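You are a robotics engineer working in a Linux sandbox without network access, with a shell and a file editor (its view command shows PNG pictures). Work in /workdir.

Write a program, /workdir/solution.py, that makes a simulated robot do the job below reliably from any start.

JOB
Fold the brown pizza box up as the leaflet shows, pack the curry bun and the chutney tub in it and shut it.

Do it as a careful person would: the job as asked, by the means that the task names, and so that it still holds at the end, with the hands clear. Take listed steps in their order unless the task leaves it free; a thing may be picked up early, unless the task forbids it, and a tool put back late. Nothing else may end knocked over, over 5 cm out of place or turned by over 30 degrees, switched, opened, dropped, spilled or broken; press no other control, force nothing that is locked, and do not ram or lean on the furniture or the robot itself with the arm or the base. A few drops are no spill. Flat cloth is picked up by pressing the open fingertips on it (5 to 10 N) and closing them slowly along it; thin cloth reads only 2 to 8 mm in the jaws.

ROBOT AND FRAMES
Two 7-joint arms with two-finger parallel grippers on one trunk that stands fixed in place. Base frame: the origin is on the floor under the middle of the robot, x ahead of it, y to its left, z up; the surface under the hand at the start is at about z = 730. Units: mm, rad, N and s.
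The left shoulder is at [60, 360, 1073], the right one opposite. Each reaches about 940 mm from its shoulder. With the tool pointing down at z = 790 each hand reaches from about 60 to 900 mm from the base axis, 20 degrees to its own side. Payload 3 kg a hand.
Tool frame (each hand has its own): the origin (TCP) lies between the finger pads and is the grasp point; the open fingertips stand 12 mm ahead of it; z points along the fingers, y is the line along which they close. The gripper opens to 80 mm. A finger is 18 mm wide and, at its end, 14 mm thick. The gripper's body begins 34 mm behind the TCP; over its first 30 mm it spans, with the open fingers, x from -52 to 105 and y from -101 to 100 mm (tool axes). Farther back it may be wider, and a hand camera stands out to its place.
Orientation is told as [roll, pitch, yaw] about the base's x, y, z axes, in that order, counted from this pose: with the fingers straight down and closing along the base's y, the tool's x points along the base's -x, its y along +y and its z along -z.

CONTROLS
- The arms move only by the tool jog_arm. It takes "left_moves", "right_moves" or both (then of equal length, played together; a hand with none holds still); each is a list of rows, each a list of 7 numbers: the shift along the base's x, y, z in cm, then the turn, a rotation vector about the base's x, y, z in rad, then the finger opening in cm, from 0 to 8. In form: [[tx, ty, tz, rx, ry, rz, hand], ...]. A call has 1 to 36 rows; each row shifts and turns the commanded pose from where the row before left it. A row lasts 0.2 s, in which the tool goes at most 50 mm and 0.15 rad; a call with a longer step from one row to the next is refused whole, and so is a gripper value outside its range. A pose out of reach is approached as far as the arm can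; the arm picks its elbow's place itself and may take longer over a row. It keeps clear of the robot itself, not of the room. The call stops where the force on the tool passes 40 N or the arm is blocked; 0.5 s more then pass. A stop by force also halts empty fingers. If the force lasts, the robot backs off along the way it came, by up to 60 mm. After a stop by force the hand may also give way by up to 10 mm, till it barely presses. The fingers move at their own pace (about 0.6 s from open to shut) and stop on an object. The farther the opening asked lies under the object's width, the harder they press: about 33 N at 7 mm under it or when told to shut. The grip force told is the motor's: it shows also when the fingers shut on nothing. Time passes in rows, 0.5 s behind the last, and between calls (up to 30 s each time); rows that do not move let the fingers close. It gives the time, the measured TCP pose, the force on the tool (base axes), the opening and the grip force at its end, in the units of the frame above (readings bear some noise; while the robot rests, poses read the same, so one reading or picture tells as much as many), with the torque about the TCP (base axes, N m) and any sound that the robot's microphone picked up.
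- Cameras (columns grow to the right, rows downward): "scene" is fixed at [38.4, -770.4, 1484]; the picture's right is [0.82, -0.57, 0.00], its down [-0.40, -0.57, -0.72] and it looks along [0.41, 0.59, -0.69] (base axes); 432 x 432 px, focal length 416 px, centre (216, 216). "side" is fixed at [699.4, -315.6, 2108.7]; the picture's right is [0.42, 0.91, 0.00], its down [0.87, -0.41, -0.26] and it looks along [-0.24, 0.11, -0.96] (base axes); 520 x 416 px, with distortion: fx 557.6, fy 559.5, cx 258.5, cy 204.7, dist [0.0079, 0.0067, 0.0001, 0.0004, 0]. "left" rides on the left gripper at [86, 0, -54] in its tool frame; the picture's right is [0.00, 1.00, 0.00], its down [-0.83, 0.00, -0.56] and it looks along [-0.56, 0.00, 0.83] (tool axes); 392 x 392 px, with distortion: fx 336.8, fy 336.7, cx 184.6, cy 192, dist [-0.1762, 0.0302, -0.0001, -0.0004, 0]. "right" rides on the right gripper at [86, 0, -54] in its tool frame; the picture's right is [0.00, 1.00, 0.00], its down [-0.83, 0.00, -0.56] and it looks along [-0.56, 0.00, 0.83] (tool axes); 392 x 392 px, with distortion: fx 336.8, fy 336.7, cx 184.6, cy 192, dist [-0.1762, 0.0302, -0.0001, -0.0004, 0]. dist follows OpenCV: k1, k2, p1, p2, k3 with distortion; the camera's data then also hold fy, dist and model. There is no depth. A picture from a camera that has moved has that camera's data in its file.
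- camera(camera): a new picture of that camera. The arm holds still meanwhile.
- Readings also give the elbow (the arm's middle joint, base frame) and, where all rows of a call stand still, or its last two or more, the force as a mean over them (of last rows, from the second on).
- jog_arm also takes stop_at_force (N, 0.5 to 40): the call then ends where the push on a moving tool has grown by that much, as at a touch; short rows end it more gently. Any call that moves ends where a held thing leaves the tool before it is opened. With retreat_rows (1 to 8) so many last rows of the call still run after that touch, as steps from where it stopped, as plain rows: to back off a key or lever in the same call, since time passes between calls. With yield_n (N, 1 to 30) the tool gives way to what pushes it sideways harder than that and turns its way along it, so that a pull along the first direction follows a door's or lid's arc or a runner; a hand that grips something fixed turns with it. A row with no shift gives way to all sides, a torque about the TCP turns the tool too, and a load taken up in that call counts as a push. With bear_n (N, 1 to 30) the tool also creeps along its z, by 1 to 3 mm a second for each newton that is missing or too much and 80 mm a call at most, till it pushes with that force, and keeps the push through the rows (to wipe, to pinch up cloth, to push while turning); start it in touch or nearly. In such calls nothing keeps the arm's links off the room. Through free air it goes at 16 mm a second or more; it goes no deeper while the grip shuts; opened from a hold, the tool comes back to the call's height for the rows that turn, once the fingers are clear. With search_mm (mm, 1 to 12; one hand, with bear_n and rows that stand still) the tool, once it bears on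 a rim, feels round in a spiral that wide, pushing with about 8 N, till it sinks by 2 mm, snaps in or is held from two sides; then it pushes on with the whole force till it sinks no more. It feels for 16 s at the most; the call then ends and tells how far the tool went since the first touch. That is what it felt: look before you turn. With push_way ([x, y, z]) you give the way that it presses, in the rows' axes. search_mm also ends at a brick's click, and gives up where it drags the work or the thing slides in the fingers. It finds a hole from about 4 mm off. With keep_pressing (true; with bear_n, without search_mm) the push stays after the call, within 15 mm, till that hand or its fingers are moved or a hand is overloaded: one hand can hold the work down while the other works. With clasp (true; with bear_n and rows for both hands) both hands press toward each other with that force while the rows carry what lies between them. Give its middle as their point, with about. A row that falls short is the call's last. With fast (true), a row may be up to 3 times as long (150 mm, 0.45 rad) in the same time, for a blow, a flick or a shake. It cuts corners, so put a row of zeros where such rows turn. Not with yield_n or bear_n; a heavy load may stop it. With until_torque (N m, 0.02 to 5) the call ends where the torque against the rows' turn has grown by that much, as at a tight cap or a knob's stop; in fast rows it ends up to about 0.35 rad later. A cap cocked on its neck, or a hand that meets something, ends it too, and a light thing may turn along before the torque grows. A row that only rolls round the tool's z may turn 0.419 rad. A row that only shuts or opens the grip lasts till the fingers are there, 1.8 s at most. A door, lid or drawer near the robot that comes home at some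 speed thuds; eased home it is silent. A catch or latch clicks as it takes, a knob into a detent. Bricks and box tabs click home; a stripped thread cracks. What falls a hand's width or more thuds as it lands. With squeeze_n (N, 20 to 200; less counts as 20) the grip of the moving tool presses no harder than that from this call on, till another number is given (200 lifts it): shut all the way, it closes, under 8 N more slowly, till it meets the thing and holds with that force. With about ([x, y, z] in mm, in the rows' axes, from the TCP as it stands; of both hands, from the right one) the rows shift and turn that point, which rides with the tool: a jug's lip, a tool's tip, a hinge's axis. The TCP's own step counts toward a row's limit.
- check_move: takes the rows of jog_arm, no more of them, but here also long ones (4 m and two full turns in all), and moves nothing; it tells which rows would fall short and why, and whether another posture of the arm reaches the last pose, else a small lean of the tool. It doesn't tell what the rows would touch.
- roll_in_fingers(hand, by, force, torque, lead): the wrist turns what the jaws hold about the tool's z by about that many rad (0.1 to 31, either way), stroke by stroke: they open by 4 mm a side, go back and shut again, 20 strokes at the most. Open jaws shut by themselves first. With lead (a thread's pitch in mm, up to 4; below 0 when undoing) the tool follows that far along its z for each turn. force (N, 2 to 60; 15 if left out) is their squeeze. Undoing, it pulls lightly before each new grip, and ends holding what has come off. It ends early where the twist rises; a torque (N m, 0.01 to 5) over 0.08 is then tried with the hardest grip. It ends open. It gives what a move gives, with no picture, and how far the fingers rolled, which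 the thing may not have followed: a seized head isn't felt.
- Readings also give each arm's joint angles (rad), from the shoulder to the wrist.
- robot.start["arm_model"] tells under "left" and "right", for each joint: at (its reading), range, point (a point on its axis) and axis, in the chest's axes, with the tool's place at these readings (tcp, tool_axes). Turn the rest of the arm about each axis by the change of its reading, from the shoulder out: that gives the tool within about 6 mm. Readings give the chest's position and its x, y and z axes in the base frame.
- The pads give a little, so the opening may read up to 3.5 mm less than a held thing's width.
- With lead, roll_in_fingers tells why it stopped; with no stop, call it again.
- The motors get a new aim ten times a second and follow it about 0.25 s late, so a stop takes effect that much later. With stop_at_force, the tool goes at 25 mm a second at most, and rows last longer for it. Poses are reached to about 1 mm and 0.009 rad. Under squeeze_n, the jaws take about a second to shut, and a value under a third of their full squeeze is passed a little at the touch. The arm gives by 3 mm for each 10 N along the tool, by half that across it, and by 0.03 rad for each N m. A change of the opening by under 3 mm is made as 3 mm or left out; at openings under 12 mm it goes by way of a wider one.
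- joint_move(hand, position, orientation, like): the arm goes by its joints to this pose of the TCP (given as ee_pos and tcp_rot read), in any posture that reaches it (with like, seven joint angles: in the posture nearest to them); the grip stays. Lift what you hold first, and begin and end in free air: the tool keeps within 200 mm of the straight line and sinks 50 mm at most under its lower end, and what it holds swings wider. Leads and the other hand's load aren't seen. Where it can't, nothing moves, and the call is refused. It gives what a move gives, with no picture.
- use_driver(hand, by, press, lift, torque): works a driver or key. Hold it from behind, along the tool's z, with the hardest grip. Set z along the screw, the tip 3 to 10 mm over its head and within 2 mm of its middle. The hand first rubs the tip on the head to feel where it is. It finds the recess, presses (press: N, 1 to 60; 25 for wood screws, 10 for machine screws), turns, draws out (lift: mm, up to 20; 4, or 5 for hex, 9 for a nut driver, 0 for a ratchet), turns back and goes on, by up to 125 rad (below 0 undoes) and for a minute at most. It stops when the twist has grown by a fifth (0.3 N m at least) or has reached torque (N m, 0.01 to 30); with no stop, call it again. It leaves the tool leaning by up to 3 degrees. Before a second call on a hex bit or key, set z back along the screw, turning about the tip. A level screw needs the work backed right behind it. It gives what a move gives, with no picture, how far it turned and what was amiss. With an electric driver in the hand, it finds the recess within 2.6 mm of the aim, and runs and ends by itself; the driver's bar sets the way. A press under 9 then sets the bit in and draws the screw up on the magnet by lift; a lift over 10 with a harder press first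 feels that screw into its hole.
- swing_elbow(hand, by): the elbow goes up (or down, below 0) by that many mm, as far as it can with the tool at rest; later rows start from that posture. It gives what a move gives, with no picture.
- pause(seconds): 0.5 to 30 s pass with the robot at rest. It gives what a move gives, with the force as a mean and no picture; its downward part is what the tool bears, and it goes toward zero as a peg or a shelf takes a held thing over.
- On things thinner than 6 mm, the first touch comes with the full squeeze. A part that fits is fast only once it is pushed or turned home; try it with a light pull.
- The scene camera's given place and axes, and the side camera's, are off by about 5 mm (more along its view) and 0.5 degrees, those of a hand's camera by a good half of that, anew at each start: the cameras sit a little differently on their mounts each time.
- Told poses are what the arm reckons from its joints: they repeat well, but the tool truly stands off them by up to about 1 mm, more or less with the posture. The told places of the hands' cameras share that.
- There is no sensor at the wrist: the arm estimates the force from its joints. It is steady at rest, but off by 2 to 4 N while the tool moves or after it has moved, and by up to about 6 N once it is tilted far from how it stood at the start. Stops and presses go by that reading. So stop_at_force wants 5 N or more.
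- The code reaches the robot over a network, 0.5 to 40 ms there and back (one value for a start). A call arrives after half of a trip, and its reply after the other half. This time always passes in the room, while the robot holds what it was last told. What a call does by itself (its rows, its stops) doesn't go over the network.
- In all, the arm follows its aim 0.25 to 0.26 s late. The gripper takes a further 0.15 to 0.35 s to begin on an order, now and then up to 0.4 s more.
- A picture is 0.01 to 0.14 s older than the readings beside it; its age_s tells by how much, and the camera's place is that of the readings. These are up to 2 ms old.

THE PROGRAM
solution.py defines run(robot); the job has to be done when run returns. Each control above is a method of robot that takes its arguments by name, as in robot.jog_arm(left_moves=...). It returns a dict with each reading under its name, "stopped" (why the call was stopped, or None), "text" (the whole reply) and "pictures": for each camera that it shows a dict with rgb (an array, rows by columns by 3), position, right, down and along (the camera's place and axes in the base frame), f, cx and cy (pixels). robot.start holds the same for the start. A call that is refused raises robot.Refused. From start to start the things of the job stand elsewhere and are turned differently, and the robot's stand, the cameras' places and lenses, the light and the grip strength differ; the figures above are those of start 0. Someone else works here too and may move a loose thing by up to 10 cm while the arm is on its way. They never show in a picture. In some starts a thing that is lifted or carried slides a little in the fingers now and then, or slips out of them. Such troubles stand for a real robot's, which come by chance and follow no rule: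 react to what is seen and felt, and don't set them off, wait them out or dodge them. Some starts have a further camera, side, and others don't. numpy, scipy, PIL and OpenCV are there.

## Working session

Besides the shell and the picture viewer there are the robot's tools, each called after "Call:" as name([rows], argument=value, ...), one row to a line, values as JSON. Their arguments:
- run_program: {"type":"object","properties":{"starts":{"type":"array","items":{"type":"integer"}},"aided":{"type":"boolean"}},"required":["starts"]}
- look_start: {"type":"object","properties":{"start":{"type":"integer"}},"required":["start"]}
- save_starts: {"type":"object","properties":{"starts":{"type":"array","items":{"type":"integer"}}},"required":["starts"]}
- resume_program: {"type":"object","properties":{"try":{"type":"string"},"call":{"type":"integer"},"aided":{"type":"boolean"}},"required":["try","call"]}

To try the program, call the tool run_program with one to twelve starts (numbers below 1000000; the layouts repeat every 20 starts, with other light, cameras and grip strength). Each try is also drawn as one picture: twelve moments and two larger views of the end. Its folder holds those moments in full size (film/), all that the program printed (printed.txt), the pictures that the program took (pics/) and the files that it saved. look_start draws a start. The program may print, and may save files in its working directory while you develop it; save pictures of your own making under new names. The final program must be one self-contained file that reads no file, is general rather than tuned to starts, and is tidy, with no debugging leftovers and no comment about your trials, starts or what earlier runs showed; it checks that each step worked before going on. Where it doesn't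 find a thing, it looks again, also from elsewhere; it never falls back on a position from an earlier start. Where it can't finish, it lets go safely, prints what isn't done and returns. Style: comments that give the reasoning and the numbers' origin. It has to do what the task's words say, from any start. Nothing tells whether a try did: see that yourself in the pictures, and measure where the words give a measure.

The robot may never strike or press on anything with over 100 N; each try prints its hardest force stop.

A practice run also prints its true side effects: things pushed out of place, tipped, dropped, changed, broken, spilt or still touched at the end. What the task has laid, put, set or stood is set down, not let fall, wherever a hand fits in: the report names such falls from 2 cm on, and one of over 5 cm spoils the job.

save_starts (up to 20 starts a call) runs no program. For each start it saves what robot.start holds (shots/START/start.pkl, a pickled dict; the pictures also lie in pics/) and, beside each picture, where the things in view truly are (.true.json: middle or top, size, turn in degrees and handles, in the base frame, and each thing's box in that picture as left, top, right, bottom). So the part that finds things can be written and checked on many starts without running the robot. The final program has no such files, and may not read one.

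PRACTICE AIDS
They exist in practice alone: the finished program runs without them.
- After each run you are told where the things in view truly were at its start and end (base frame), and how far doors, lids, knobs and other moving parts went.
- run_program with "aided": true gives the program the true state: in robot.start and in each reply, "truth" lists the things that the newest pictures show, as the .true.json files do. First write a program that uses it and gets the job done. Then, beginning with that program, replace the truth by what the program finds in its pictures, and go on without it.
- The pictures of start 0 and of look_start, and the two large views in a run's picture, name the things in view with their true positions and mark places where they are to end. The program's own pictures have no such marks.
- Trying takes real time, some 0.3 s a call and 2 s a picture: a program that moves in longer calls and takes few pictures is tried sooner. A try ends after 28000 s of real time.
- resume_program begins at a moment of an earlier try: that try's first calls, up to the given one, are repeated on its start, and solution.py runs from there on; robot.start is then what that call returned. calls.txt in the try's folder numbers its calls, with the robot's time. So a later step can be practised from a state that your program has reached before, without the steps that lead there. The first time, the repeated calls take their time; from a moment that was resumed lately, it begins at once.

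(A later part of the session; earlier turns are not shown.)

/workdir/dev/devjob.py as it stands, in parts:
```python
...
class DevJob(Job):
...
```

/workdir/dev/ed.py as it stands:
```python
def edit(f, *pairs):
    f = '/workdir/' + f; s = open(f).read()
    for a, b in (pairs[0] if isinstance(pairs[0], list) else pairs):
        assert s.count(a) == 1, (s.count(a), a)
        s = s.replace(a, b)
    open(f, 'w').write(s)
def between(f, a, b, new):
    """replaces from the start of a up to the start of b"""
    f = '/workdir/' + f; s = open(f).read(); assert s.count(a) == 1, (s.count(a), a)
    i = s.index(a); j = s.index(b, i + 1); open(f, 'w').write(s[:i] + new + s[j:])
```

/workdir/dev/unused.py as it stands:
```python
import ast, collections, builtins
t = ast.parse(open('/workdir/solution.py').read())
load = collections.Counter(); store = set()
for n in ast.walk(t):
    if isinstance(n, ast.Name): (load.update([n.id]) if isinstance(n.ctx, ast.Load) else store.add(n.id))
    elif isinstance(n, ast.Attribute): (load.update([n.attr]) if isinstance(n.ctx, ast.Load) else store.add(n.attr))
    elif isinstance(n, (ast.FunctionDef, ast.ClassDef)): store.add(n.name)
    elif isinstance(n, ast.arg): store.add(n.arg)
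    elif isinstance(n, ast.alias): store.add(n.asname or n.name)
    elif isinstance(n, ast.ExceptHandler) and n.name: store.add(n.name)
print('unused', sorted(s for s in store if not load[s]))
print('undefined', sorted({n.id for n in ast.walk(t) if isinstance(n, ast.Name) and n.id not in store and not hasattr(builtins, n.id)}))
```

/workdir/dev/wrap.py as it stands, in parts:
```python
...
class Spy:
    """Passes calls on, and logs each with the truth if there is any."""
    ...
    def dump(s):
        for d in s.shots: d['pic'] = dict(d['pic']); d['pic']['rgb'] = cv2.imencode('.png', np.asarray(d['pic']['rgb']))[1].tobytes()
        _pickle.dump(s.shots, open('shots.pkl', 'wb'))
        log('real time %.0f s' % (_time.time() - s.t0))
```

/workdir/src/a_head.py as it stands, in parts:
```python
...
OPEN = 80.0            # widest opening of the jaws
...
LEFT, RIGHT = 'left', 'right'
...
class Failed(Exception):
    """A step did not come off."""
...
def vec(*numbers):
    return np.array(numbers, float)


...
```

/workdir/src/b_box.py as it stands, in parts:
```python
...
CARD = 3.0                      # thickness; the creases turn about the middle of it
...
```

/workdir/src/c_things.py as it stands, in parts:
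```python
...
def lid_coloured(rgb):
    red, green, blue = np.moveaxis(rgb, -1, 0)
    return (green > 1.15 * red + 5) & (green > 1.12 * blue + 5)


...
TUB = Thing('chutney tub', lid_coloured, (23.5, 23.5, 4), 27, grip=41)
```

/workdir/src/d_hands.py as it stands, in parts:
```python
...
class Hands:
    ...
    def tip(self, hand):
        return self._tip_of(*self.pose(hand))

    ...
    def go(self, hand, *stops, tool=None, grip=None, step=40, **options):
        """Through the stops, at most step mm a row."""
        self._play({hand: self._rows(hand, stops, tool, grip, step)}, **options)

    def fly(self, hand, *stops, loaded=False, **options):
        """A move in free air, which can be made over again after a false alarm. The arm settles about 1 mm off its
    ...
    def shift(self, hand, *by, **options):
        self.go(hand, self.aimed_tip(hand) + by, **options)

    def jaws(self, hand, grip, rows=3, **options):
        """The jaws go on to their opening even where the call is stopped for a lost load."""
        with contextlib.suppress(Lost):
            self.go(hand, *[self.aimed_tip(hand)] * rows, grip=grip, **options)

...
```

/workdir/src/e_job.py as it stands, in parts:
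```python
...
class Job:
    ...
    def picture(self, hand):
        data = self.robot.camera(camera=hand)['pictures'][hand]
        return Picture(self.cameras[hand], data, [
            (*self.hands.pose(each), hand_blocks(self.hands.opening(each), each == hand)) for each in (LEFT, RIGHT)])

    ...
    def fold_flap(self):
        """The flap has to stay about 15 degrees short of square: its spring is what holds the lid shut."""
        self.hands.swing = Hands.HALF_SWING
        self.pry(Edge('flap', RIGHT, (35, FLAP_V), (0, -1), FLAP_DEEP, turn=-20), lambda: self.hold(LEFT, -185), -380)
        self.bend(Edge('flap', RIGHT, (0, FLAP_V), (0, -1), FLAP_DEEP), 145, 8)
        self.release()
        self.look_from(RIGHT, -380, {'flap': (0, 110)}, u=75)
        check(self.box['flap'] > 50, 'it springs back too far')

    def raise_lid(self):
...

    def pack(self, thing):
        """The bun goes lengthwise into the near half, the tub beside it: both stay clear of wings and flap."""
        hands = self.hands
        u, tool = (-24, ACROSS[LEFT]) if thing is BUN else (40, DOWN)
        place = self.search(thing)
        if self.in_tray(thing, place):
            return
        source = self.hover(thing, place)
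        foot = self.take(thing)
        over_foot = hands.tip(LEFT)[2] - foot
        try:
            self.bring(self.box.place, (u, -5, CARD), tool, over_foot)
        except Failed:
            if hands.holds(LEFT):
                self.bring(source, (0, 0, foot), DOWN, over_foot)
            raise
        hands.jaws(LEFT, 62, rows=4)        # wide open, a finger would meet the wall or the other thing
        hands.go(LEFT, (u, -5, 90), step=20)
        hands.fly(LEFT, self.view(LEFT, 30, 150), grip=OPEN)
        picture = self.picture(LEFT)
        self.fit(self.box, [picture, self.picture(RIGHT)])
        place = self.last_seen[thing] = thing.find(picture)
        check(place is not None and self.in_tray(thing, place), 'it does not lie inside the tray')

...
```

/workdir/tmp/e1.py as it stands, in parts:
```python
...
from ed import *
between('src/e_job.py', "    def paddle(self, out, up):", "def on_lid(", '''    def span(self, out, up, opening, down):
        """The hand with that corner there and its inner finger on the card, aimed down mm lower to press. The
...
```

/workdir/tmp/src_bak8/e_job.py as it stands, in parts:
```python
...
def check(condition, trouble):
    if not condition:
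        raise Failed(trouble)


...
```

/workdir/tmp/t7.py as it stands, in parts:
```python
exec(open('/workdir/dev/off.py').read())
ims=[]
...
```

```bash
cd /workdir && cp -r src tmp/src_bak9 && cat > tmp/e2.py <<'E'
import sys; sys.path.insert(0,'/workdir/dev')
from ed import *
edit('src/e_job.py', [
("""        check(self.box['flap'] > 50, 'it springs back too far')
""", """        check(self.box['flap'] > 38, 'it springs back too far')     # from 52 degrees on, its outline stays the same
"""),
("""    def pack(self, thing):
""", """    def leave_tub(self, spot):
        \"\"\"The rim of its lid may catch on a pad, and the tub then rises with the open jaws. Fingers that go on down to
        the card free it. In a lift of 18 mm, a tub that stays behind moves 45 rows up the picture; a caught one 10.\"\"\"
        def row():
            rows = np.nonzero(lid_coloured(cv2.GaussianBlur(self.picture(LEFT).rgb, (0, 0), 2.0)))[0]
            check(len(rows), 'it is not between the jaws')
            return np.median(rows)

        for _ in range(self.TRIES):
            self.hands.fly(LEFT, spot, step=2)
            before = row()
            self.hands.fly(LEFT, vec(*spot) + (0, 0, 18), step=5)
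            if before - row() > 25:
                return
        raise Failed('it hangs on a finger')

    def pack(self, thing):
"""),
("""        hands.go(LEFT, (u, -5, 90), step=20)
""", """        if thing is TUB:
            self.leave_tub((u, -5, CARD))
        hands.go(LEFT, (u, -5, 90), step=20)
"""),
])
E
python3 tmp/e2.py && cat > tmp/probe_s.py <<'E'

_run = run
def run(robot):
    if robot.start['time'] < 1: return _run(robot)
    spy = Spy(robot); job = DevJob(spy); spy.hands = H = job.hands; spy.fits = []
    H.grip[LEFT] = 41
    job.cameras[LEFT].gains = np.ones(3)
    H.jaws(LEFT, 62, rows=4)
    job.leave_tub((*H.tip(LEFT)[:2], CARD))
    H.shift(LEFT, 0, 0, 10, step=5)
    robot.camera(camera='left')
    spy.dump()
E
./mk until=far_side_up extra=tmp/probe_s.py; awk 'length>120' src/*.py
```

```text
(no output)
```

Call:
resume_program(try="100_start109", call=391, aided=true)

```text
start 109: the program ran to its end; ended at 739 s after 7 calls; force stops 0; side effects: none; picture: runs/102_start109/film.png
truly, at the start (base frame, mm): brown pizza box middle [463.0, -157.0, 731.0], turned 177.0 degrees; curry bun middle [523.0, 164.0, 757.0], turned -74.0 degrees; brown pizza box inside top [463.0, -158.0, 733.0], turned 177.0 degrees; chutney tub middle [418.0, 134.0, 756.0], turned -74.0 degrees; serving board middle [485.0, 153.0, 736.0], turned -74.0 degrees; pizza box leaflet middle [732.0, -244.0, 863.0], turned -98.0 degrees; brown pizza box inner wall middle [472.0, 6.0, 731.0], turned to 0.0 degrees (shut 90.0, open 0.0); brown pizza box wall top middle [470.0, -19.0, 731.0], turned to 0.0 degrees (shut 90.0, open 0.0); brown pizza box left back ear middle [565.0, -275.0, 731.0], turned to 0.0 degrees (shut 90.0, open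 0.0); brown pizza box left side middle [571.0, -162.0, 731.0], turned to 0.0 degrees (shut 90.0, open 0.0); brown pizza box front wall middle [469.0, -44.0, 731.0], turned to -0.0 degrees (shut 90.0, open 0.0); brown pizza box back wall middle [457.0, -270.0, 731.0], turned to -0.0 degrees (shut 90.0, open 0.0); brown pizza box left front ear middle [577.0, -47.0, 731.0], turned to -0.0 degrees (shut 90.0, open 0.0); brown pizza box left lid wing middle [550.0, -386.0, 731.0], turned to 0.0 degrees (shut 90.0, open 0.0); brown pizza box right front ear middle [361.0, -36.0, 731.0], turned to -0.0 degrees (shut 90.0, open 0.0); brown pizza box lid middle [452.0, -378.0, 731.0], turned to 0.0 degrees (shut 90.0, open 0.0)
truly, at the end (base frame, mm): brown pizza box middle [441.0, -74.0, 731.0], turned -180.0 degrees; curry bun middle [416.0, -78.0, 748.0], turned -179.0 degrees; brown pizza box inside top [441.0, -76.0, 733.0], turned -180.0 degrees; chutney tub middle [481.0, -88.0, 747.0], turned -78.0 degrees; brown pizza box left side middle [528.0, -73.0, 753.0], turned to 88.5 degrees (shut 90.0, open 0.0); brown pizza box left back ear middle [505.0, -159.0, 754.0], turned to 96.1 degrees (shut 90.0, open 0.0); brown pizza box lid flap middle [443.0, -321.0, 891.0], turned to 69.1 degrees (shut 90.0, open 0.0); brown pizza box inner wall middle [441.0, 11.0, 755.0], turned to 99.4 degrees (shut 90.0, open 0.0); brown pizza box wall top middle [441.0, 15.0, 775.0], turned to 79.5 degrees (shut 90.0, open 0.0); brown pizza box back wall middle [442.0, -182.0, 746.0], turned to 41.7 degrees (shut 90.0, open 0.0); brown pizza box right side middle [354.0, -74.0, 753.0], turned to 88.7 degrees (shut 90.0, open 0.0); brown pizza box right back ear middle [379.0,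 -159.0, 753.0], turned to 97.3 degrees (shut 90.0, open 0.0); brown pizza box right front ear middle [381.0, 14.0, 754.0], turned to 89.5 degrees (shut 90.0, open 0.0); brown pizza box lid middle [442.0, -262.0, 818.0], turned to -0.2 degrees (shut 90.0, open 0.0); brown pizza box left lid wing middle [524.0, -253.0, 832.0], turned to 90.4 degrees (shut 90.0, open 0.0); brown pizza box right lid wing middle [362.0, -254.0, 832.0], turned to 96.9 degrees (shut 90.0, open 0.0)
truly, parts that move: brown pizza box inner wall turns from 90 (shut) to 0 (open) degrees: 0 at the start, 0 to 99.4 on the way, 99.4 at the end; brown pizza box wall top turns from 90 (shut) to 0 (open) degrees: 0 at the start, 0 to 79.5 on the way, 79.5 at the end; brown pizza box left back ear turns from 90 (shut) to 0 (open) degrees: 0 at the start, 0 to 96.1 on the way, 96.1 at the end; brown pizza box left side turns from 90 (shut) to 0 (open) degrees: 0 at the start, 0 to 88.5 on the way, 88.5 at the end; brown pizza box front wall turns from 90 (shut) to 0 (open) degrees: -0 at the start, -0 to -0 on the way, -0 at the end; brown pizza box back wall turns from 90 (shut) to 0 (open) degrees: -0 at the start, -0 to 41.9 on the way, 41.7 at the end; brown pizza box left front ear turns from 90 (shut) to 0 (open) degrees: -0 at the start, -0 to -0 on the way, -0 at the end; brown pizza box left lid wing turns from 90 (shut) to 0 (open) degrees: 0 at the start, 0 to 90.4 on the way, 90.4 at the end
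```

```bash
cd /workdir && cat runs/102_start109/log.txt runs/102_start109/printed.txt | cut -c1-200; ./mk until=far_side_up
```

```text
[1]  L(481.1 -80.6 9.9) F(0 -1 2) Ls=88 Rs=89 Rfe=90 Lbe=96 Rbe=97 wt=80 iw=99 bw=42 Lw=90 Rw=97 fl=69 box<441 -74 731 0/0> bun<416 -77 748 -179/0> tub<481 -90 748 -75/0>
[2] leave_tub L(481.5 -80.5 3.3) F(1 0 8)
[3] picture cam left
[4] leave_tub L(481.0 -79.7 18.3) F(0 -1 0) tub<481 -90 751 -75/10>
[5] picture cam left
[6]  L(480.7 -79.8 28.5) F(0 -1 0) tub<481 -88 747 -78/0>
real time 14 s
```

Call:
run_program(starts=[102,103], aided=true)

```text
start 102: the program ran to its end; ended at 182 s after 99 calls; force stops 0; side effects: bun box is still touched; picture: runs/103_start102/film.png
truly, at the start (base frame, mm): brown pizza box middle [469.0, -206.0, 731.0], turned -170.0 degrees; curry bun middle [437.0, 183.0, 757.0], turned 121.0 degrees; brown pizza box inside top [469.0, -208.0, 733.0], turned -170.0 degrees; chutney tub middle [532.0, 239.0, 756.0], turned 121.0 degrees; pizza box leaflet middle [776.0, -152.0, 863.0], turned -94.0 degrees; brown pizza box left back ear middle [594.0, -299.0, 731.0], turned to 0.0 degrees (shut 90.0, open 0.0); brown pizza box left side middle [576.0, -188.0, 731.0], turned to 0.0 degrees (shut 90.0, open 0.0); serving board middle [472.0, 203.0, 736.0], turned 121.0 degrees; brown pizza box back wall middle [488.0, -318.0, 731.0], turned to -0.0 degrees (shut 90.0, open 0.0); brown pizza box left lid wing middle [604.0, -410.0, 731.0], turned to 0.0 degrees (shut 90.0, open 0.0); brown pizza box left front ear middle [556.0, -74.0, 731.0], turned to -0.0 degrees (shut 90.0, open 0.0); brown pizza box lid middle [506.0, -424.0, 731.0], turned to 0.0 degrees (shut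 90.0, open 0.0); brown pizza box inner wall middle [442.0, -46.0, 731.0], turned to 0.0 degrees (shut 90.0, open 0.0); brown pizza box front wall middle [450.0, -94.0, 731.0], turned to -0.0 degrees (shut 90.0, open 0.0); brown pizza box wall top middle [446.0, -70.0, 731.0], turned to -0.0 degrees (shut 90.0, open 0.0); brown pizza box right back ear middle [382.0, -335.0, 731.0], turned to 0.0 degrees (shut 90.0, open 0.0)
truly, at the end (base frame, mm): brown pizza box middle [438.0, -123.0, 731.0], turned -179.0 degrees; curry bun middle [437.0, 183.0, 757.0], turned 121.0 degrees; brown pizza box inside top [438.0, -125.0, 733.0], turned -179.0 degrees; chutney tub middle [532.0, 239.0, 756.0], turned 121.0 degrees; brown pizza box back wall middle [441.0, -236.0, 732.0], turned to 0.3 degrees (shut 90.0, open 0.0); brown pizza box left side middle [533.0, -121.0, 752.0], turned to 69.1 degrees (shut 90.0, open 0.0); brown pizza box right side middle [344.0, -125.0, 752.0], turned to 69.3 degrees (shut 90.0, open 0.0); brown pizza box left back ear middle [535.0, -233.0, 751.0], turned to 0.3 degrees (shut 90.0, open 0.0); brown pizza box right back ear middle [347.0, -238.0, 751.0], turned to 0.1 degrees (shut 90.0, open 0.0); brown pizza box left front ear middle [530.0, -5.0, 752.0], turned to 0.1 degrees (shut 90.0, open 0.0); brown pizza box front wall middle [436.0, -10.0, 732.0], turned to 0.0 degrees (shut 90.0, open 0.0); brown pizza box lid middle [444.0, -344.0, 732.0], turned to -0.3 degrees (shut 90.0, open 0.0); brown pizza box wall top middle [435.0, 15.0, 732.0], turned to 0.0 degrees (shut 90.0, open 0.0); brown pizza box right front ear middle [342.0, -10.0, 752.0], turned to 0.0 degrees (shut 90.0, open 0.0); brown pizza box left lid wing middle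 [542.0, -345.0, 732.0], turned to 0.0 degrees (shut 90.0, open 0.0); brown pizza box right lid wing middle [345.0, -349.0, 732.0], turned to 0.0 degrees (shut 90.0, open 0.0)
truly, parts that move: brown pizza box left back ear turns from 90 (shut) to 0 (open) degrees: 0 at the start, 0 to 0.3 on the way, 0.3 at the end; brown pizza box left side turns from 90 (shut) to 0 (open) degrees: 0 at the start, 0 to 117 on the way, 69.1 at the end; brown pizza box back wall turns from 90 (shut) to 0 (open) degrees: -0 at the start, -0 to 0.3 on the way, 0.3 at the end; brown pizza box left lid wing turns from 90 (shut) to 0 (open) degrees: 0 at the start, 0 to 0 on the way, 0 at the end; brown pizza box left front ear turns from 90 (shut) to 0 (open) degrees: -0 at the start, -0 to 0.1 on the way, 0.1 at the end; brown pizza box lid turns from 90 (shut) to 0 (open) degrees: 0 at the start, -0.4 to 0 on the way, -0.3 at the end; brown pizza box inner wall turns from 90 (shut) to 0 (open) degrees: 0 at the start, 0 to 0 on the way, 0 at the end; brown pizza box front wall turns from 90 (shut) to 0 (open) degrees: -0 at the start, -0 to 0.1 on the way, 0 at the end
Not done: give the right arm room; fold the back ears in; fold the front ears in; fold the front wall up; lock the inner wall; set the back ears; bring the lid within reach; fold the near wing; fold the far wing; fold the flap; raise back wall and lid; pack the curry bun; pack the chutney tub; shut the box

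start 103: the program ran to its end; ended at 258 s after 137 calls; force stops 0; side effects: bun box is still touched; picture: runs/103_start103/film.png
truly, at the start (base frame, mm): brown pizza box middle [376.0, -83.0, 731.0], turned 171.0 degrees; curry bun middle [407.0, 176.0, 757.0], turned 140.0 degrees; brown pizza box inside top [376.0, -85.0, 733.0], turned 171.0 degrees; chutney tub middle [478.0, 259.0, 757.0], turned 140.0 degrees; serving board middle [433.0, 206.0, 736.0], turned 140.0 degrees; pizza box leaflet middle [675.0, -199.0, 863.0], turned -96.0 degrees; brown pizza box left side middle [483.0, -100.0, 731.0], turned to -0.0 degrees (shut 90.0, open 0.0); brown pizza box inner wall middle [401.0, 78.0, 731.0], turned to 0.0 degrees (shut 90.0, open 0.0); brown pizza box left back ear middle [465.0, -211.0, 731.0], turned to 0.0 degrees (shut 90.0, open 0.0); brown pizza box wall top middle [398.0, 53.0, 731.0], turned to -0.0 degrees (shut 90.0, open 0.0); brown pizza box left front ear middle [501.0, 14.0, 732.0], turned to -0.0 degrees (shut 90.0, open 0.0); brown pizza box front wall middle [394.0, 29.0, 732.0], turned to -0.0 degrees (shut 90.0, open 0.0); brown pizza box back wall middle [358.0, -195.0, 731.0], turned to 0.0 degrees (shut 90.0, open 0.0); brown pizza box left lid wing middle [438.0, -320.0, 731.0], turned to 0.0 degrees (shut 90.0, open 0.0); brown pizza box right front ear middle [287.0, 48.0, 732.0], turned to -0.0 degrees (shut 90.0, open 0.0); brown pizza box lid middle [341.0, -302.0, 731.0], turned to 0.0 degrees (shut 90.0, open 0.0)
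truly, at the end (base frame, mm): brown pizza box middle [386.0, -138.0, 731.0], turned -178.0 degrees; curry bun middle [415.0, 173.0, 757.0], turned 143.0 degrees; brown pizza box inside top [386.0, -140.0, 733.0], turned -178.0 degrees; chutney tub middle [481.0, 261.0, 756.0], turned 143.0 degrees; brown pizza box back wall middle [390.0, -252.0, 732.0], turned to 0.4 degrees (shut 90.0, open 0.0); brown pizza box left side middle [481.0, -135.0, 752.0], turned to 68.0 degrees (shut 90.0, open 0.0); brown pizza box right side middle [292.0, -142.0, 752.0], turned to 70.0 degrees (shut 90.0, open 0.0); brown pizza box left back ear middle [485.0, -248.0, 751.0], turned to 0.3 degrees (shut 90.0, open 0.0); brown pizza box right back ear middle [297.0, -254.0, 752.0], turned to 0.2 degrees (shut 90.0, open 0.0); brown pizza box left front ear middle [476.0, -20.0, 751.0], turned to 0.1 degrees (shut 90.0, open 0.0); brown pizza box front wall middle [382.0, -25.0, 732.0], turned to 0.2 degrees (shut 90.0, open 0.0); brown pizza box lid middle [394.0, -360.0, 732.0], turned to -0.4 degrees (shut 90.0, open 0.0); brown pizza box wall top middle [381.0, 0.0, 732.0], turned to -0.0 degrees (shut 90.0, open 0.0); brown pizza box right front ear middle [288.0, -27.0, 752.0], turned to -0.0 degrees (shut 90.0, open 0.0); brown pizza box left lid wing middle [493.0, -359.0, 732.0], turned to 0.0 degrees (shut 90.0, open 0.0); brown pizza box inner wall middle [380.0, 24.0, 732.0], turned to -0.1 degrees (shut 90.0, open 0.0)
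truly, parts that move: brown pizza box left side turns from 90 (shut) to 0 (open) degrees: -0 at the start, -0 to 115.2 on the way, 68 at the end; brown pizza box inner wall turns from 90 (shut) to 0 (open) degrees: 0 at the start, -0.1 to 0 on the way, -0.1 at the end; brown pizza box left back ear turns from 90 (shut) to 0 (open) degrees: 0 at the start, 0 to 0.3 on the way, 0.3 at the end; brown pizza box wall top turns from 90 (shut) to 0 (open) degrees: -0 at the start, -0 to -0 on the way, -0 at the end; brown pizza box left front ear turns from 90 (shut) to 0 (open) degrees: -0 at the start, -0 to 0.1 on the way, 0.1 at the end; brown pizza box front wall turns from 90 (shut) to 0 (open) degrees: -0 at the start, -0.1 to 0.3 on the way, 0.2 at the end; brown pizza box back wall turns from 90 (shut) to 0 (open) degrees: 0 at the start, 0 to 0.4 on the way, 0.4 at the end; brown pizza box left lid wing turns from 90 (shut) to 0 (open) degrees: 0 at the start, 0 to 0.1 on the way, 0 at the end
Could not fold the far side up: the box is not seen where it was
Not done: give the right arm room; fold the back ears in; fold the front ears in; fold the front wall up; lock the inner wall; set the back ears; bring the lid within reach; fold the near wing; fold the far wing; fold the flap; raise back wall and lid; pack the curry bun; pack the chutney tub; shut the box
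```

```bash
cd /workdir && cut -c1-190 runs/103_start103/log.txt
```

```text
== find the blank t=0 elbows [array([  88.,  351., 1398.]), array([ 130., -329., 1390.])]
[1] survey L(430.1 300.5 319.9) F(-1 3 -0) R(429.4 -90.1 320.0) F(1 0 0) box<376 -83 731 -9/0> bun<407 176 757 140/0> tub<478 259 757 140/0> board<433 206 736 140/0> leaf<675 -199 863 -96/0>
[2] picture cam left
[3] picture cam right
[4] survey L(430.1 60.0 320.6) F(-1 2 0) R(430.6 -369.1 320.1) F(-1 2 -2)
[5] picture cam left
[6] picture cam right
[7] go_home L(429.8 59.1 199.3) F(-1 1 0) R(430.4 -369.7 200.4) F(1 1 -2)
[8] go_home L(449.6 59.9 200.1) F(-2 1 0) R(454.8 -370.1 200.5) F(1 2 -2)
[9] go_home L(469.7 60.5 200.7) F(-2 2 0) R(479.9 -369.4 199.6) F(-1 3 -1)
[10] take_posture L(469.2 59.6 200.4) F(-1 2 1)
[11] take_posture L(469.2 59.6 200.5) F(-1 2 1)
[12] take_posture R(479.1 -370.1 200.6) F(2 0 -3)
[13] take_posture R(479.7 -370.3 200.1) F(-0 0 -1)
[14] take_posture R(479.6 -369.8 200.6) F(1 1 -0) ELBOW -591
[15] survey L(0.6 120.6 169.7) F(-2 2 -0) R(19.3 -138.2 169.3) F(2 2 -1)
[16] picture cam left
[17] picture cam right
[18] survey L(-0.4 149.9 99.7) F(-0 2 1) R(53.5 -222.2 100.1) F(-0 1 1)
[19] picture cam left
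[20] picture cam right
    fit 0.85 err(0.7 -0.8 0.1)
    spot [ 390.  -133.9] [405.  -73.9] edge 232.0 {'curry bun': array([404.7, 176.3,  18.8,  50.7]), 'chutney tub': array([479.3, 256.3,   6.5, 104.1])} [array([ 2.2,  4.5,  0.1,  0.4, -0.1,
== draw the blank clear of the board t=24 elbows [array([ 228.,  355., 1353.]), array([ 131., -537., 1338.])]
== fold the near side up t=24 elbows [array([ 228.,  355., 1353.]), array([ 131., -537., 1338.])]
[21] go_home L(402.2 68.2 199.5) F(-1 2 0) R(397.2 -308.3 200.3) F(0 -0 -1)
[22] go_home L(434.7 63.7 201.0) F(-1 1 1) R(438.1 -338.4 199.6) F(0 1 -0)
[23] go_home L(470.3 59.7 199.4) F(-2 2 -0) R(480.2 -370.6 200.0) F(0 2 0)
[24] take_posture L(470.0 59.6 199.5) F(-2 1 0)
[25] take_posture R(480.2 -369.9 200.3) F(1 1 -1)
[26] look_from L(0.2 170.2 170.2) F(-1 1 0) R(-0.2 -53.9 89.8) F(1 0 -1)
[27] picture cam right
[28] picture cam left
    fit 0.61 0.3s err(0.4 1.3 0.2)
[29] hold R(-0.4 -51.9 12.4) F(2 1 -2)
[30] hold R(0.4 -53.0 3.5) F(-1 -1 9)
[31] press R(0.4 -53.1 3.3) F(-1 -6 27)
[32] descend L(-97.5 53.2 9.9) F(-1 2 1) R(0.4 -53.0 3.3) F(-2 -5 27)
[33] drag_up L(-95.8 52.8 2.4) F(-3 4 8) R(0.5 -52.9 3.3) F(-1 -5 26)
[34] drag_up L(-88.8 52.5 2.4) F(-13 4 10) R(0.5 -52.9 3.3) F(-0 -5 26)
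[35] drag_up L(-87.6 52.7 2.4) F(-17 4 11) R(1.3 -53.0 3.3) F(1 -4 25)
[36] drag_up L(-86.7 52.9 2.2) F(-18 4 11) R(1.8 -53.0 3.3) F(4 -3 25) box<378 -83 731 -9/0> bun<409 175 757 140/0>
[37] drag_up L(-67.8 52.6 30.0) F(-1 1 0) R(3.4 -53.1 3.0) F(7 -2 24) box<380 -84 731 -10/0> bun<411 174 757 141/0> tub<480 260 757 141/0>
[38] drag_up L(-100.1 52.8 37.1) F(-2 1 0) R(3.4 -53.0 3.0) F(7 -2 23)
[39] rise L(-99.6 53.2 75.7) F(-2 2 -1) R(3.4 -53.0 3.0) F(7 -2 22)
[40] look_from L(-0.2 129.4 169.8) F(-2 2 2) R(3.3 -52.9 3.0) F(7 -1 22)
[41] picture cam left
    fit 0.87 0.2s err(-0.7 1.4 -0.4) Rs -2/0
[42] press R(1.9 -53.5 2.9) F(6 -3 29)
[43] descend L(-96.3 52.5 9.7) F(-1 1 2) R(1.8 -53.5 2.9) F(5 -2 29)
[44] drag_up L(-95.8 53.0 2.6) F(-1 1 7) R(1.8 -53.4 2.9) F(5 -3 30)
[45] drag_up L(-88.7 52.8 2.3) F(-12 2 10) R(1.8 -53.4 2.9) F(6 -3 29)
[46] drag_up L(-88.4 52.7 2.3) F(-20 4 12) R(1.8 -53.4 2.9) F(6 -3 29)
[47] drag_up L(-88.4 52.7 2.3) F(-20 4 12) R(1.8 -53.4 2.9) F(6 -3 29)
[48] drag_up L(-68.8 53.8 30.3) F(-2 1 0) R(2.6 -53.1 3.0) F(8 -1 28) Rs=2 bun<414 174 757 142/0>
[49] drag_up L(-100.0 52.9 38.0) F(-1 1 1) R(2.6 -53.1 3.0) F(8 -1 28)
[50] rise L(-100.2 53.2 75.4) F(-0 2 1) R(2.6 -53.1 3.0) F(8 -1 27)
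[51] look_from L(-0.4 130.1 170.2) F(-1 1 -0) R(2.5 -53.0 3.0) F(7 -1 28)
[52] picture cam left
    fit 0.85 0.2s err(-0.4 1.2 0.1) Rs -0/2
[53] descend L(-96.6 53.4 9.8) F(-2 1 0) R(1.6 -53.0 3.0) F(7 1 28)
[54] drag_up L(-96.0 52.8 2.5) F(-1 1 6) R(1.6 -52.9 3.0) F(7 -1 28)
[55] drag_up L(-88.0 52.2 2.1) F(-13 5 9) R(1.5 -52.9 3.0) F(7 -1 28)
[56] drag_up L(-87.9 52.1 2.1) F(-19 6 10) R(1.5 -52.9 3.0) F(8 -1 28)
[57] drag_up L(-87.9 52.1 2.0) F(-19 6 10) R(1.5 -52.9 3.0) F(8 -1 28)
[58] drag_up L(-75.0 52.6 30.8) F(-16 6 6) R(2.3 -53.0 3.0) F(8 -1 27) Rs=45 box<382 -83 731 -11/0> tub<481 261 757 143/0>
[59] drag_up L(-100.0 52.0 37.7) F(-1 2 1) R(2.2 -52.9 3.0) F(8 -0 28) Rs=17
[60] rise L(-100.0 52.8 74.8) F(-2 0 1) R(2.1 -52.8 3.0) F(8 -0 28)
[61] look_from L(0.1 129.5 170.5) F(-3 1 0) R(2.0 -52.8 3.0) F(7 0 29)
[62] picture cam left
    fit 0.86 0.2s err(-0.3 1.6 -0.3) Rs 13/17
[63] descend L(-97.2 53.4 10.5) F(-2 1 1) R(1.1 -53.3 3.0) F(6 0 28)
[64] bend L(-31.5 52.0 32.2) F(-13 4 6) g80.0/0.9N R(1.0 -53.4 3.0) F(7 0 29) Rs=119
[65] wait L(-31.1 52.1 32.2) F(-12 4 6) R(1.1 -53.4 3.0) F(8 0 28)
[66] bend L(-85.8 52.8 75.6) F(-3 1 -0) R(1.0 -53.3 3.0) F(7 0 27) Rs=70
[67] look_from L(-79.5 129.2 169.7) F(-1 1 0) R(0.9 -53.3 3.0) F(7 1 28)
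[68] picture cam left
    fit 0.71 0.4s err(0.2 0.7 -0.5) Rs 66/70
== move the blank to free room t=115 elbows [array([  27.,  280., 1388.]), array([ 310., -457., 1259.])]
[69] release R(-3.1 -53.9 7.2) F(2 2 -1) box<380 -83 731 -11/0>
[70] rise R(-3.0 -54.2 74.4) F(1 1 -1)
[71] move_box R(80.8 -288.0 170.8) F(0 2 -2) board<438 205 736 142/0>
[72] pinch_side L(-89.9 1.2 14.8) F(-2 2 -0)
[73] pinch_side L(-86.3 -1.2 8.6) F(-3 2 0)
[74] pinch_side L(-86.0 -1.0 8.8) F(-3 2 -0) g2.6/44.0N Rs=90 box<382 -84 732 -11/0>
[75] move_box R(6.2 -301.2 169.2) F(1 0 -1) ELBOW -608
[76] move_box L(303.8 -138.1 9.1) F(-2 2 1) g2.6/43.8N box<389 -139 732 0/0>
[77] unpinch L(-86.0 -0.8 9.1) F(-2 2 1) Rs=70
[78] unpinch L(-70.1 -0.8 51.4) F(-2 1 -0)
[79] look_from L(0.5 110.8 170.9) F(-1 1 0) R(6.2 -301.5 170.5) F(1 2 -1)
[80] limit_swing R(5.9 -301.3 170.7) F(1 1 -2)
[81] picture cam left
[82] picture cam right
    fit 0.80 0.3s err(0.3 -1.3 0.3)
== fold the far side up t=140 elbows [array([ 186.,  305., 1370.]), array([ -16., -584., 1299.])]
[83] look_from L(-0.0 169.7 170.1) F(-1 0 1) R(-0.7 -53.2 89.5) F(-0 1 -2)
[84] picture cam right
[85] picture cam left
    fit 0.84 0.3s err(0.5 0.0 0.3)
[86] hold R(0.1 -53.7 12.0) F(0 2 -1)
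[87] hold R(0.4 -52.2 3.2) F(0 1 6)
[88] press R(0.5 -52.2 2.9) F(-3 -4 28)
[89] descend L(96.2 52.4 9.5) F(-2 1 0) R(0.5 -52.1 2.9) F(-2 -2 28)
[90] drag_up L(96.6 53.2 2.8) F(-3 2 6) R(0.5 -52.1 2.9) F(-2 -2 28)
[91] drag_up L(88.8 53.6 3.0) F(7 0 3) g80.0/1.8N R(0.5 -52.0 2.9) F(-3 -2 28)
[92] drag_up L(86.8 55.3 2.9) F(13 3 1) g80.0/1.2N R(-0.1 -51.3 3.0) F(-6 -2 28)
[93] drag_up L(85.1 56.1 3.0) F(16 3 1) g80.0/2.2N R(-1.0 -51.1 2.9) F(-7 -3 30) box<387 -139 731 1/0>
[94] drag_up L(66.7 53.7 29.5) F(-1 2 -1) R(-1.3 -50.9 2.9) F(-4 -1 28) Ls=5
[95] drag_up L(99.9 53.6 37.3) F(-1 2 -0) R(-1.2 -50.8 2.9) F(-4 -1 29)
[96] rise L(100.6 54.1 75.1) F(-1 1 -1) R(-1.2 -50.8 2.9) F(-4 -1 28)
[97] look_from L(-0.5 129.0 170.2) F(-1 1 1) R(-1.1 -50.8 2.9) F(-5 -2 30)
[98] picture cam left
    fit 0.74 0.2s err(0.3 -0.1 0.1) Ls 5/5
[99] descend L(97.2 54.1 9.3) F(-1 2 1) R(1.7 -51.6 2.9) F(-4 -1 28)
[100] drag_up L(95.3 52.2 3.1) F(-2 4 7) R(1.7 -51.6 2.9) F(-4 -2 28)
[101] drag_up L(89.0 53.0 3.3) F(10 2 2) g80.0/1.7N R(1.6 -51.5 2.9) F(-5 -1 29)
[102] drag_up L(87.0 54.2 3.7) F(15 3 2) g80.0/1.5N R(1.0 -51.3 3.0) F(-8 -1 28)
[103] drag_up L(86.5 54.5 3.4) F(16 4 2) g80.1/1.6N R(0.7 -51.3 3.0) F(-9 -1 28) box<385 -138 731 2/0>
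[104] drag_up L(71.3 54.7 32.6) F(9 5 2) g80.0/2.1N R(0.2 -51.3 3.0) F(-9 -1 28) Ls=50
[105] drag_up L(99.4 52.8 38.2) F(-2 0 -1) R(0.6 -51.2 3.0) F(-8 -1 28) Ls=21
[106] rise L(98.8 53.3 75.2) F(-1 2 -0) R(0.9 -51.4 3.1) F(-7 1 27)
[107] look_from L(0.5 129.3 170.7) F(-1 2 0) R(1.2 -51.4 3.1) F(-6 -0 28)
[108] picture cam left
    fit 0.61 0.2s err(0.1 0.2 -0.2) Ls 13/21
[109] descend L(96.8 53.8 9.1) F(-0 1 -0) R(2.1 -51.5 3.1) F(-5 1 27)
[110] bend L(33.8 53.3 34.3) F(11 2 2) g80.0/1.9N R(2.1 -51.5 3.1) F(-6 0 28) Ls=115
[111] wait L(32.7 53.7 34.5) F(8 3 2) g80.0/1.4N R(1.7 -51.5 3.1) F(-7 -0 28)
[112] bend L(86.5 53.3 76.0) F(-1 2 -1) R(1.9 -51.5 3.1) F(-6 -0 27) Ls=68
[113] look_from L(80.1 130.1 171.0) F(-0 2 -1) R(2.1 -51.5 3.1) F(-6 -0 28)
[114] picture cam left
    fit 0.33 0.4s err(0.1 0.2 -0.2) Ls 13/68
!! fold the far side up Failed('the box is not seen where it was')
[115] open_up R(3.5 -53.3 5.5) F(1 1 -2) box<387 -139 731 2/0>
[116] lift L(80.2 130.0 170.8) F(-0 1 0) R(4.0 -53.2 60.8) F(2 0 -1)
[117] lift L(79.8 200.0 170.5) F(-2 1 1) R(3.5 -152.9 119.7) F(1 -0 0)
[118] go_home L(459.8 64.8 199.7) F(-2 1 0) R(394.0 -290.8 200.5) F(1 1 -2)
[119] go_home L(464.8 61.7 199.8) F(-2 1 2) R(437.7 -330.1 199.0) F(1 -1 -2)
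[120] go_home L(470.0 60.8 200.6) F(-1 1 1) R(479.3 -369.6 200.8) F(2 2 -2)
[121] take_posture L(470.0 59.7 200.4) F(-1 2 0)
[122] take_posture R(480.0 -370.1 200.8) F(-0 1 -1)
[123] find_again L(0.5 150.0 239.5) F(-1 2 -0) R(11.4 -230.4 239.8) F(2 0 -1)
[124] picture cam left
[125] picture cam right
    fit 0.55 0.3s err(0.2 3.1 -0.4) Ls 13/68
[126] look_from L(-0.1 170.3 170.1) F(-2 1 0) R(-0.6 -53.3 90.1) F(-0 1 -1)
[127] picture cam right
[128] picture cam left
    fit 0.75 0.3s err(2.0 2.2 -0.2) Ls 13/68
[129] hold R(0.3 -52.5 11.1) F(-0 1 -2)
[130] hold R(0.9 -53.1 3.2) F(-1 -1 6)
[131] press R(0.9 -53.1 2.9) F(-3 -4 26)
[132] descend L(96.6 53.6 10.4) F(-2 1 0) R(1.0 -53.0 2.9) F(-3 -3 26)
[133] bend L(32.2 52.8 33.9) F(11 3 3) g80.0/1.4N R(0.5 -52.7 2.9) F(-3 -2 29) Ls=114
[134] wait L(31.2 53.1 34.1) F(8 4 4) g80.0/1.4N R(-0.1 -52.5 2.9) F(-5 -3 30)
[135] bend L(86.0 52.4 75.1) F(-1 2 -0) R(0.0 -52.5 2.9) F(-4 -3 30) Ls=68
[136] look_from L(79.2 129.8 169.7) F(-0 1 1) R(0.0 -52.4 2.9) F(-4 -2 28)
[137] picture cam left
    fit 0.56 0.4s err(-0.2 1.3 -0.2) Ls 65/68
real time 539 s
```

```bash
cd /workdir && cat > tmp/e2.py <<'E'
import sys; sys.path.insert(0,'/workdir/dev')
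from ed import *
between('src/e_job.py', "    def leave_tub(self, spot):", "    def pack(self, thing):", '''    def leave_tub(self, spot):
        """The rim of its lid may catch on a pad, and the tub then rises with the open jaws. Fingers that go on down to
        the card free it. In a lift of 18 mm, a tub that stays behind moves 45 rows up the picture; a caught one 10."""
        hands = self.hands

        def row():
            rows = np.nonzero(lid_coloured(cv2.GaussianBlur(self.picture(LEFT).rgb, (0, 0), 2.0)))[0]
            check(len(rows), 'it is not between the jaws')
            return np.median(rows)

        for _ in range(self.TRIES):
            hands.fly(LEFT, spot, spot, spot + (0, 0, 2), step=2)
            hands.jaws(LEFT, OPEN)
            before = row()
            hands.fly(LEFT, spot + (0, 0, 20), step=5)
            if before - row() > 25:
                return
        raise Failed('it hangs on a finger')

''')
edit('src/e_job.py', [("self.leave_tub((u, -5, CARD))", "self.leave_tub(vec(u, -5, CARD))"),
("        hands.jaws(LEFT, 62, rows=4)        # wide open, a finger would meet the wall or the other thing\n",
 "        hands.jaws(LEFT, 62, rows=4)        # wide open beside the bun, a finger would meet the wall\n")])
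E
python3 tmp/e2.py; sed -i 's/job.leave_tub((\*H.tip(LEFT)\[:2\], CARD))/job.leave_tub(vec(*H.tip(LEFT)[:2], CARD))/' tmp/probe_s.py; ./mk extra=tmp/probe_s.py; awk 'length>120' src/*.py
```

```text
(no output)
```

Call:
resume_program(try="100_start109", call=391, aided=true)

```text
start 109: the program ran to its end; ended at 741 s after 8 calls; force stops 0; side effects: none; picture: runs/104_start109/film.png
truly, at the start (base frame, mm): brown pizza box middle [463.0, -157.0, 731.0], turned 177.0 degrees; curry bun middle [523.0, 164.0, 757.0], turned -74.0 degrees; brown pizza box inside top [463.0, -158.0, 733.0], turned 177.0 degrees; chutney tub middle [418.0, 134.0, 756.0], turned -74.0 degrees; serving board middle [485.0, 153.0, 736.0], turned -74.0 degrees; pizza box leaflet middle [732.0, -244.0, 863.0], turned -98.0 degrees; brown pizza box inner wall middle [472.0, 6.0, 731.0], turned to 0.0 degrees (shut 90.0, open 0.0); brown pizza box wall top middle [470.0, -19.0, 731.0], turned to 0.0 degrees (shut 90.0, open 0.0); brown pizza box left back ear middle [565.0, -275.0, 731.0], turned to 0.0 degrees (shut 90.0, open 0.0); brown pizza box left side middle [571.0, -162.0, 731.0], turned to 0.0 degrees (shut 90.0, open 0.0); brown pizza box front wall middle [469.0, -44.0, 731.0], turned to -0.0 degrees (shut 90.0, open 0.0); brown pizza box back wall middle [457.0, -270.0, 731.0], turned to -0.0 degrees (shut 90.0, open 0.0); brown pizza box left front ear middle [577.0, -47.0, 731.0], turned to -0.0 degrees (shut 90.0, open 0.0); brown pizza box left lid wing middle [550.0, -386.0, 731.0], turned to 0.0 degrees (shut 90.0, open 0.0); brown pizza box right front ear middle [361.0, -36.0, 731.0], turned to -0.0 degrees (shut 90.0, open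 0.0); brown pizza box lid middle [452.0, -378.0, 731.0], turned to 0.0 degrees (shut 90.0, open 0.0)
truly, at the end (base frame, mm): brown pizza box middle [441.0, -74.0, 731.0], turned -180.0 degrees; curry bun middle [416.0, -78.0, 748.0], turned -179.0 degrees; brown pizza box inside top [441.0, -76.0, 733.0], turned -180.0 degrees; chutney tub middle [481.0, -90.0, 747.0], turned -76.0 degrees; brown pizza box left side middle [528.0, -73.0, 753.0], turned to 88.5 degrees (shut 90.0, open 0.0); brown pizza box left back ear middle [505.0, -159.0, 754.0], turned to 96.1 degrees (shut 90.0, open 0.0); brown pizza box lid flap middle [443.0, -322.0, 890.0], turned to 69.1 degrees (shut 90.0, open 0.0); brown pizza box inner wall middle [441.0, 11.0, 755.0], turned to 99.4 degrees (shut 90.0, open 0.0); brown pizza box wall top middle [441.0, 15.0, 775.0], turned to 79.5 degrees (shut 90.0, open 0.0); brown pizza box back wall middle [442.0, -182.0, 746.0], turned to 41.5 degrees (shut 90.0, open 0.0); brown pizza box right side middle [354.0, -74.0, 753.0], turned to 88.6 degrees (shut 90.0, open 0.0); brown pizza box right back ear middle [379.0, -159.0, 753.0], turned to 97.3 degrees (shut 90.0, open 0.0); brown pizza box right front ear middle [381.0, 14.0, 754.0], turned to 89.5 degrees (shut 90.0, open 0.0); brown pizza box lid middle [442.0, -263.0, 817.0], turned to -0.3 degrees (shut 90.0, open 0.0); brown pizza box left lid wing middle [524.0, -254.0, 831.0], turned to 90.4 degrees (shut 90.0, open 0.0); brown pizza box right lid wing middle [362.0, -255.0, 831.0], turned to 96.9 degrees (shut 90.0, open 0.0)
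truly, parts that move: brown pizza box inner wall turns from 90 (shut) to 0 (open) degrees: 0 at the start, 0 to 99.4 on the way, 99.4 at the end; brown pizza box wall top turns from 90 (shut) to 0 (open) degrees: 0 at the start, 0 to 79.5 on the way, 79.5 at the end; brown pizza box left back ear turns from 90 (shut) to 0 (open) degrees: 0 at the start, 0 to 96.1 on the way, 96.1 at the end; brown pizza box left side turns from 90 (shut) to 0 (open) degrees: 0 at the start, 0 to 88.5 on the way, 88.5 at the end; brown pizza box front wall turns from 90 (shut) to 0 (open) degrees: -0 at the start, -0 to -0 on the way, -0 at the end; brown pizza box back wall turns from 90 (shut) to 0 (open) degrees: -0 at the start, -0 to 41.9 on the way, 41.5 at the end; brown pizza box left front ear turns from 90 (shut) to 0 (open) degrees: -0 at the start, -0 to -0 on the way, -0 at the end; brown pizza box left lid wing turns from 90 (shut) to 0 (open) degrees: 0 at the start, 0 to 90.4 on the way, 90.4 at the end
```

```bash
cd /workdir && cat runs/104_start109/log.txt runs/104_start109/printed.txt | cut -c1-200; python3 - <<'E'
import sys, numpy as np, cv2, glob
sys.path.insert(0,'/workdir/tmp')
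from final_v1 import *
for f in sorted(glob.glob('runs/104_start109/pics/*.png')):
    m = lid_coloured(cv2.GaussianBlur(cv2.imread(f)[..., ::-1].astype(np.float32),(0,0),2)); print(f, m.sum(), np.median(np.nonzero(m)[0]))
E
```

```text
[1]  L(481.1 -80.6 9.9) F(0 -1 2) Ls=88 Rs=89 Rfe=90 Lbe=96 Rbe=97 wt=80 iw=99 bw=42 Lw=90 Rw=97 fl=69 box<441 -74 731 0/0> bun<416 -77 748 -179/0> tub<481 -90 748 -75/0>
[2] leave_tub L(481.6 -80.5 3.4) F(0 1 5)
[3] leave_tub L(481.1 -80.1 3.7) F(0 1 4)
[4] picture cam left
[5] leave_tub L(481.3 -79.8 22.8) F(0 -0 -0)
[6] picture cam left
[7]  L(481.1 -79.9 32.5) F(-0 0 0)
real time 17 s
runs/104_start109/pics/443_left.png 8647 366.0
runs/104_start109/pics/445_left.png 11611 317.0
runs/104_start109/pics/447_left.png 11234 292.5
```

```bash
cd /workdir && ./mk final && cp solution.py tmp/final_v2.py && python3 dev/unused.py; awk 'length>120' solution.py
```

```text
unused ['_', '__getitem__', '__init__', 'run']
undefined []
```

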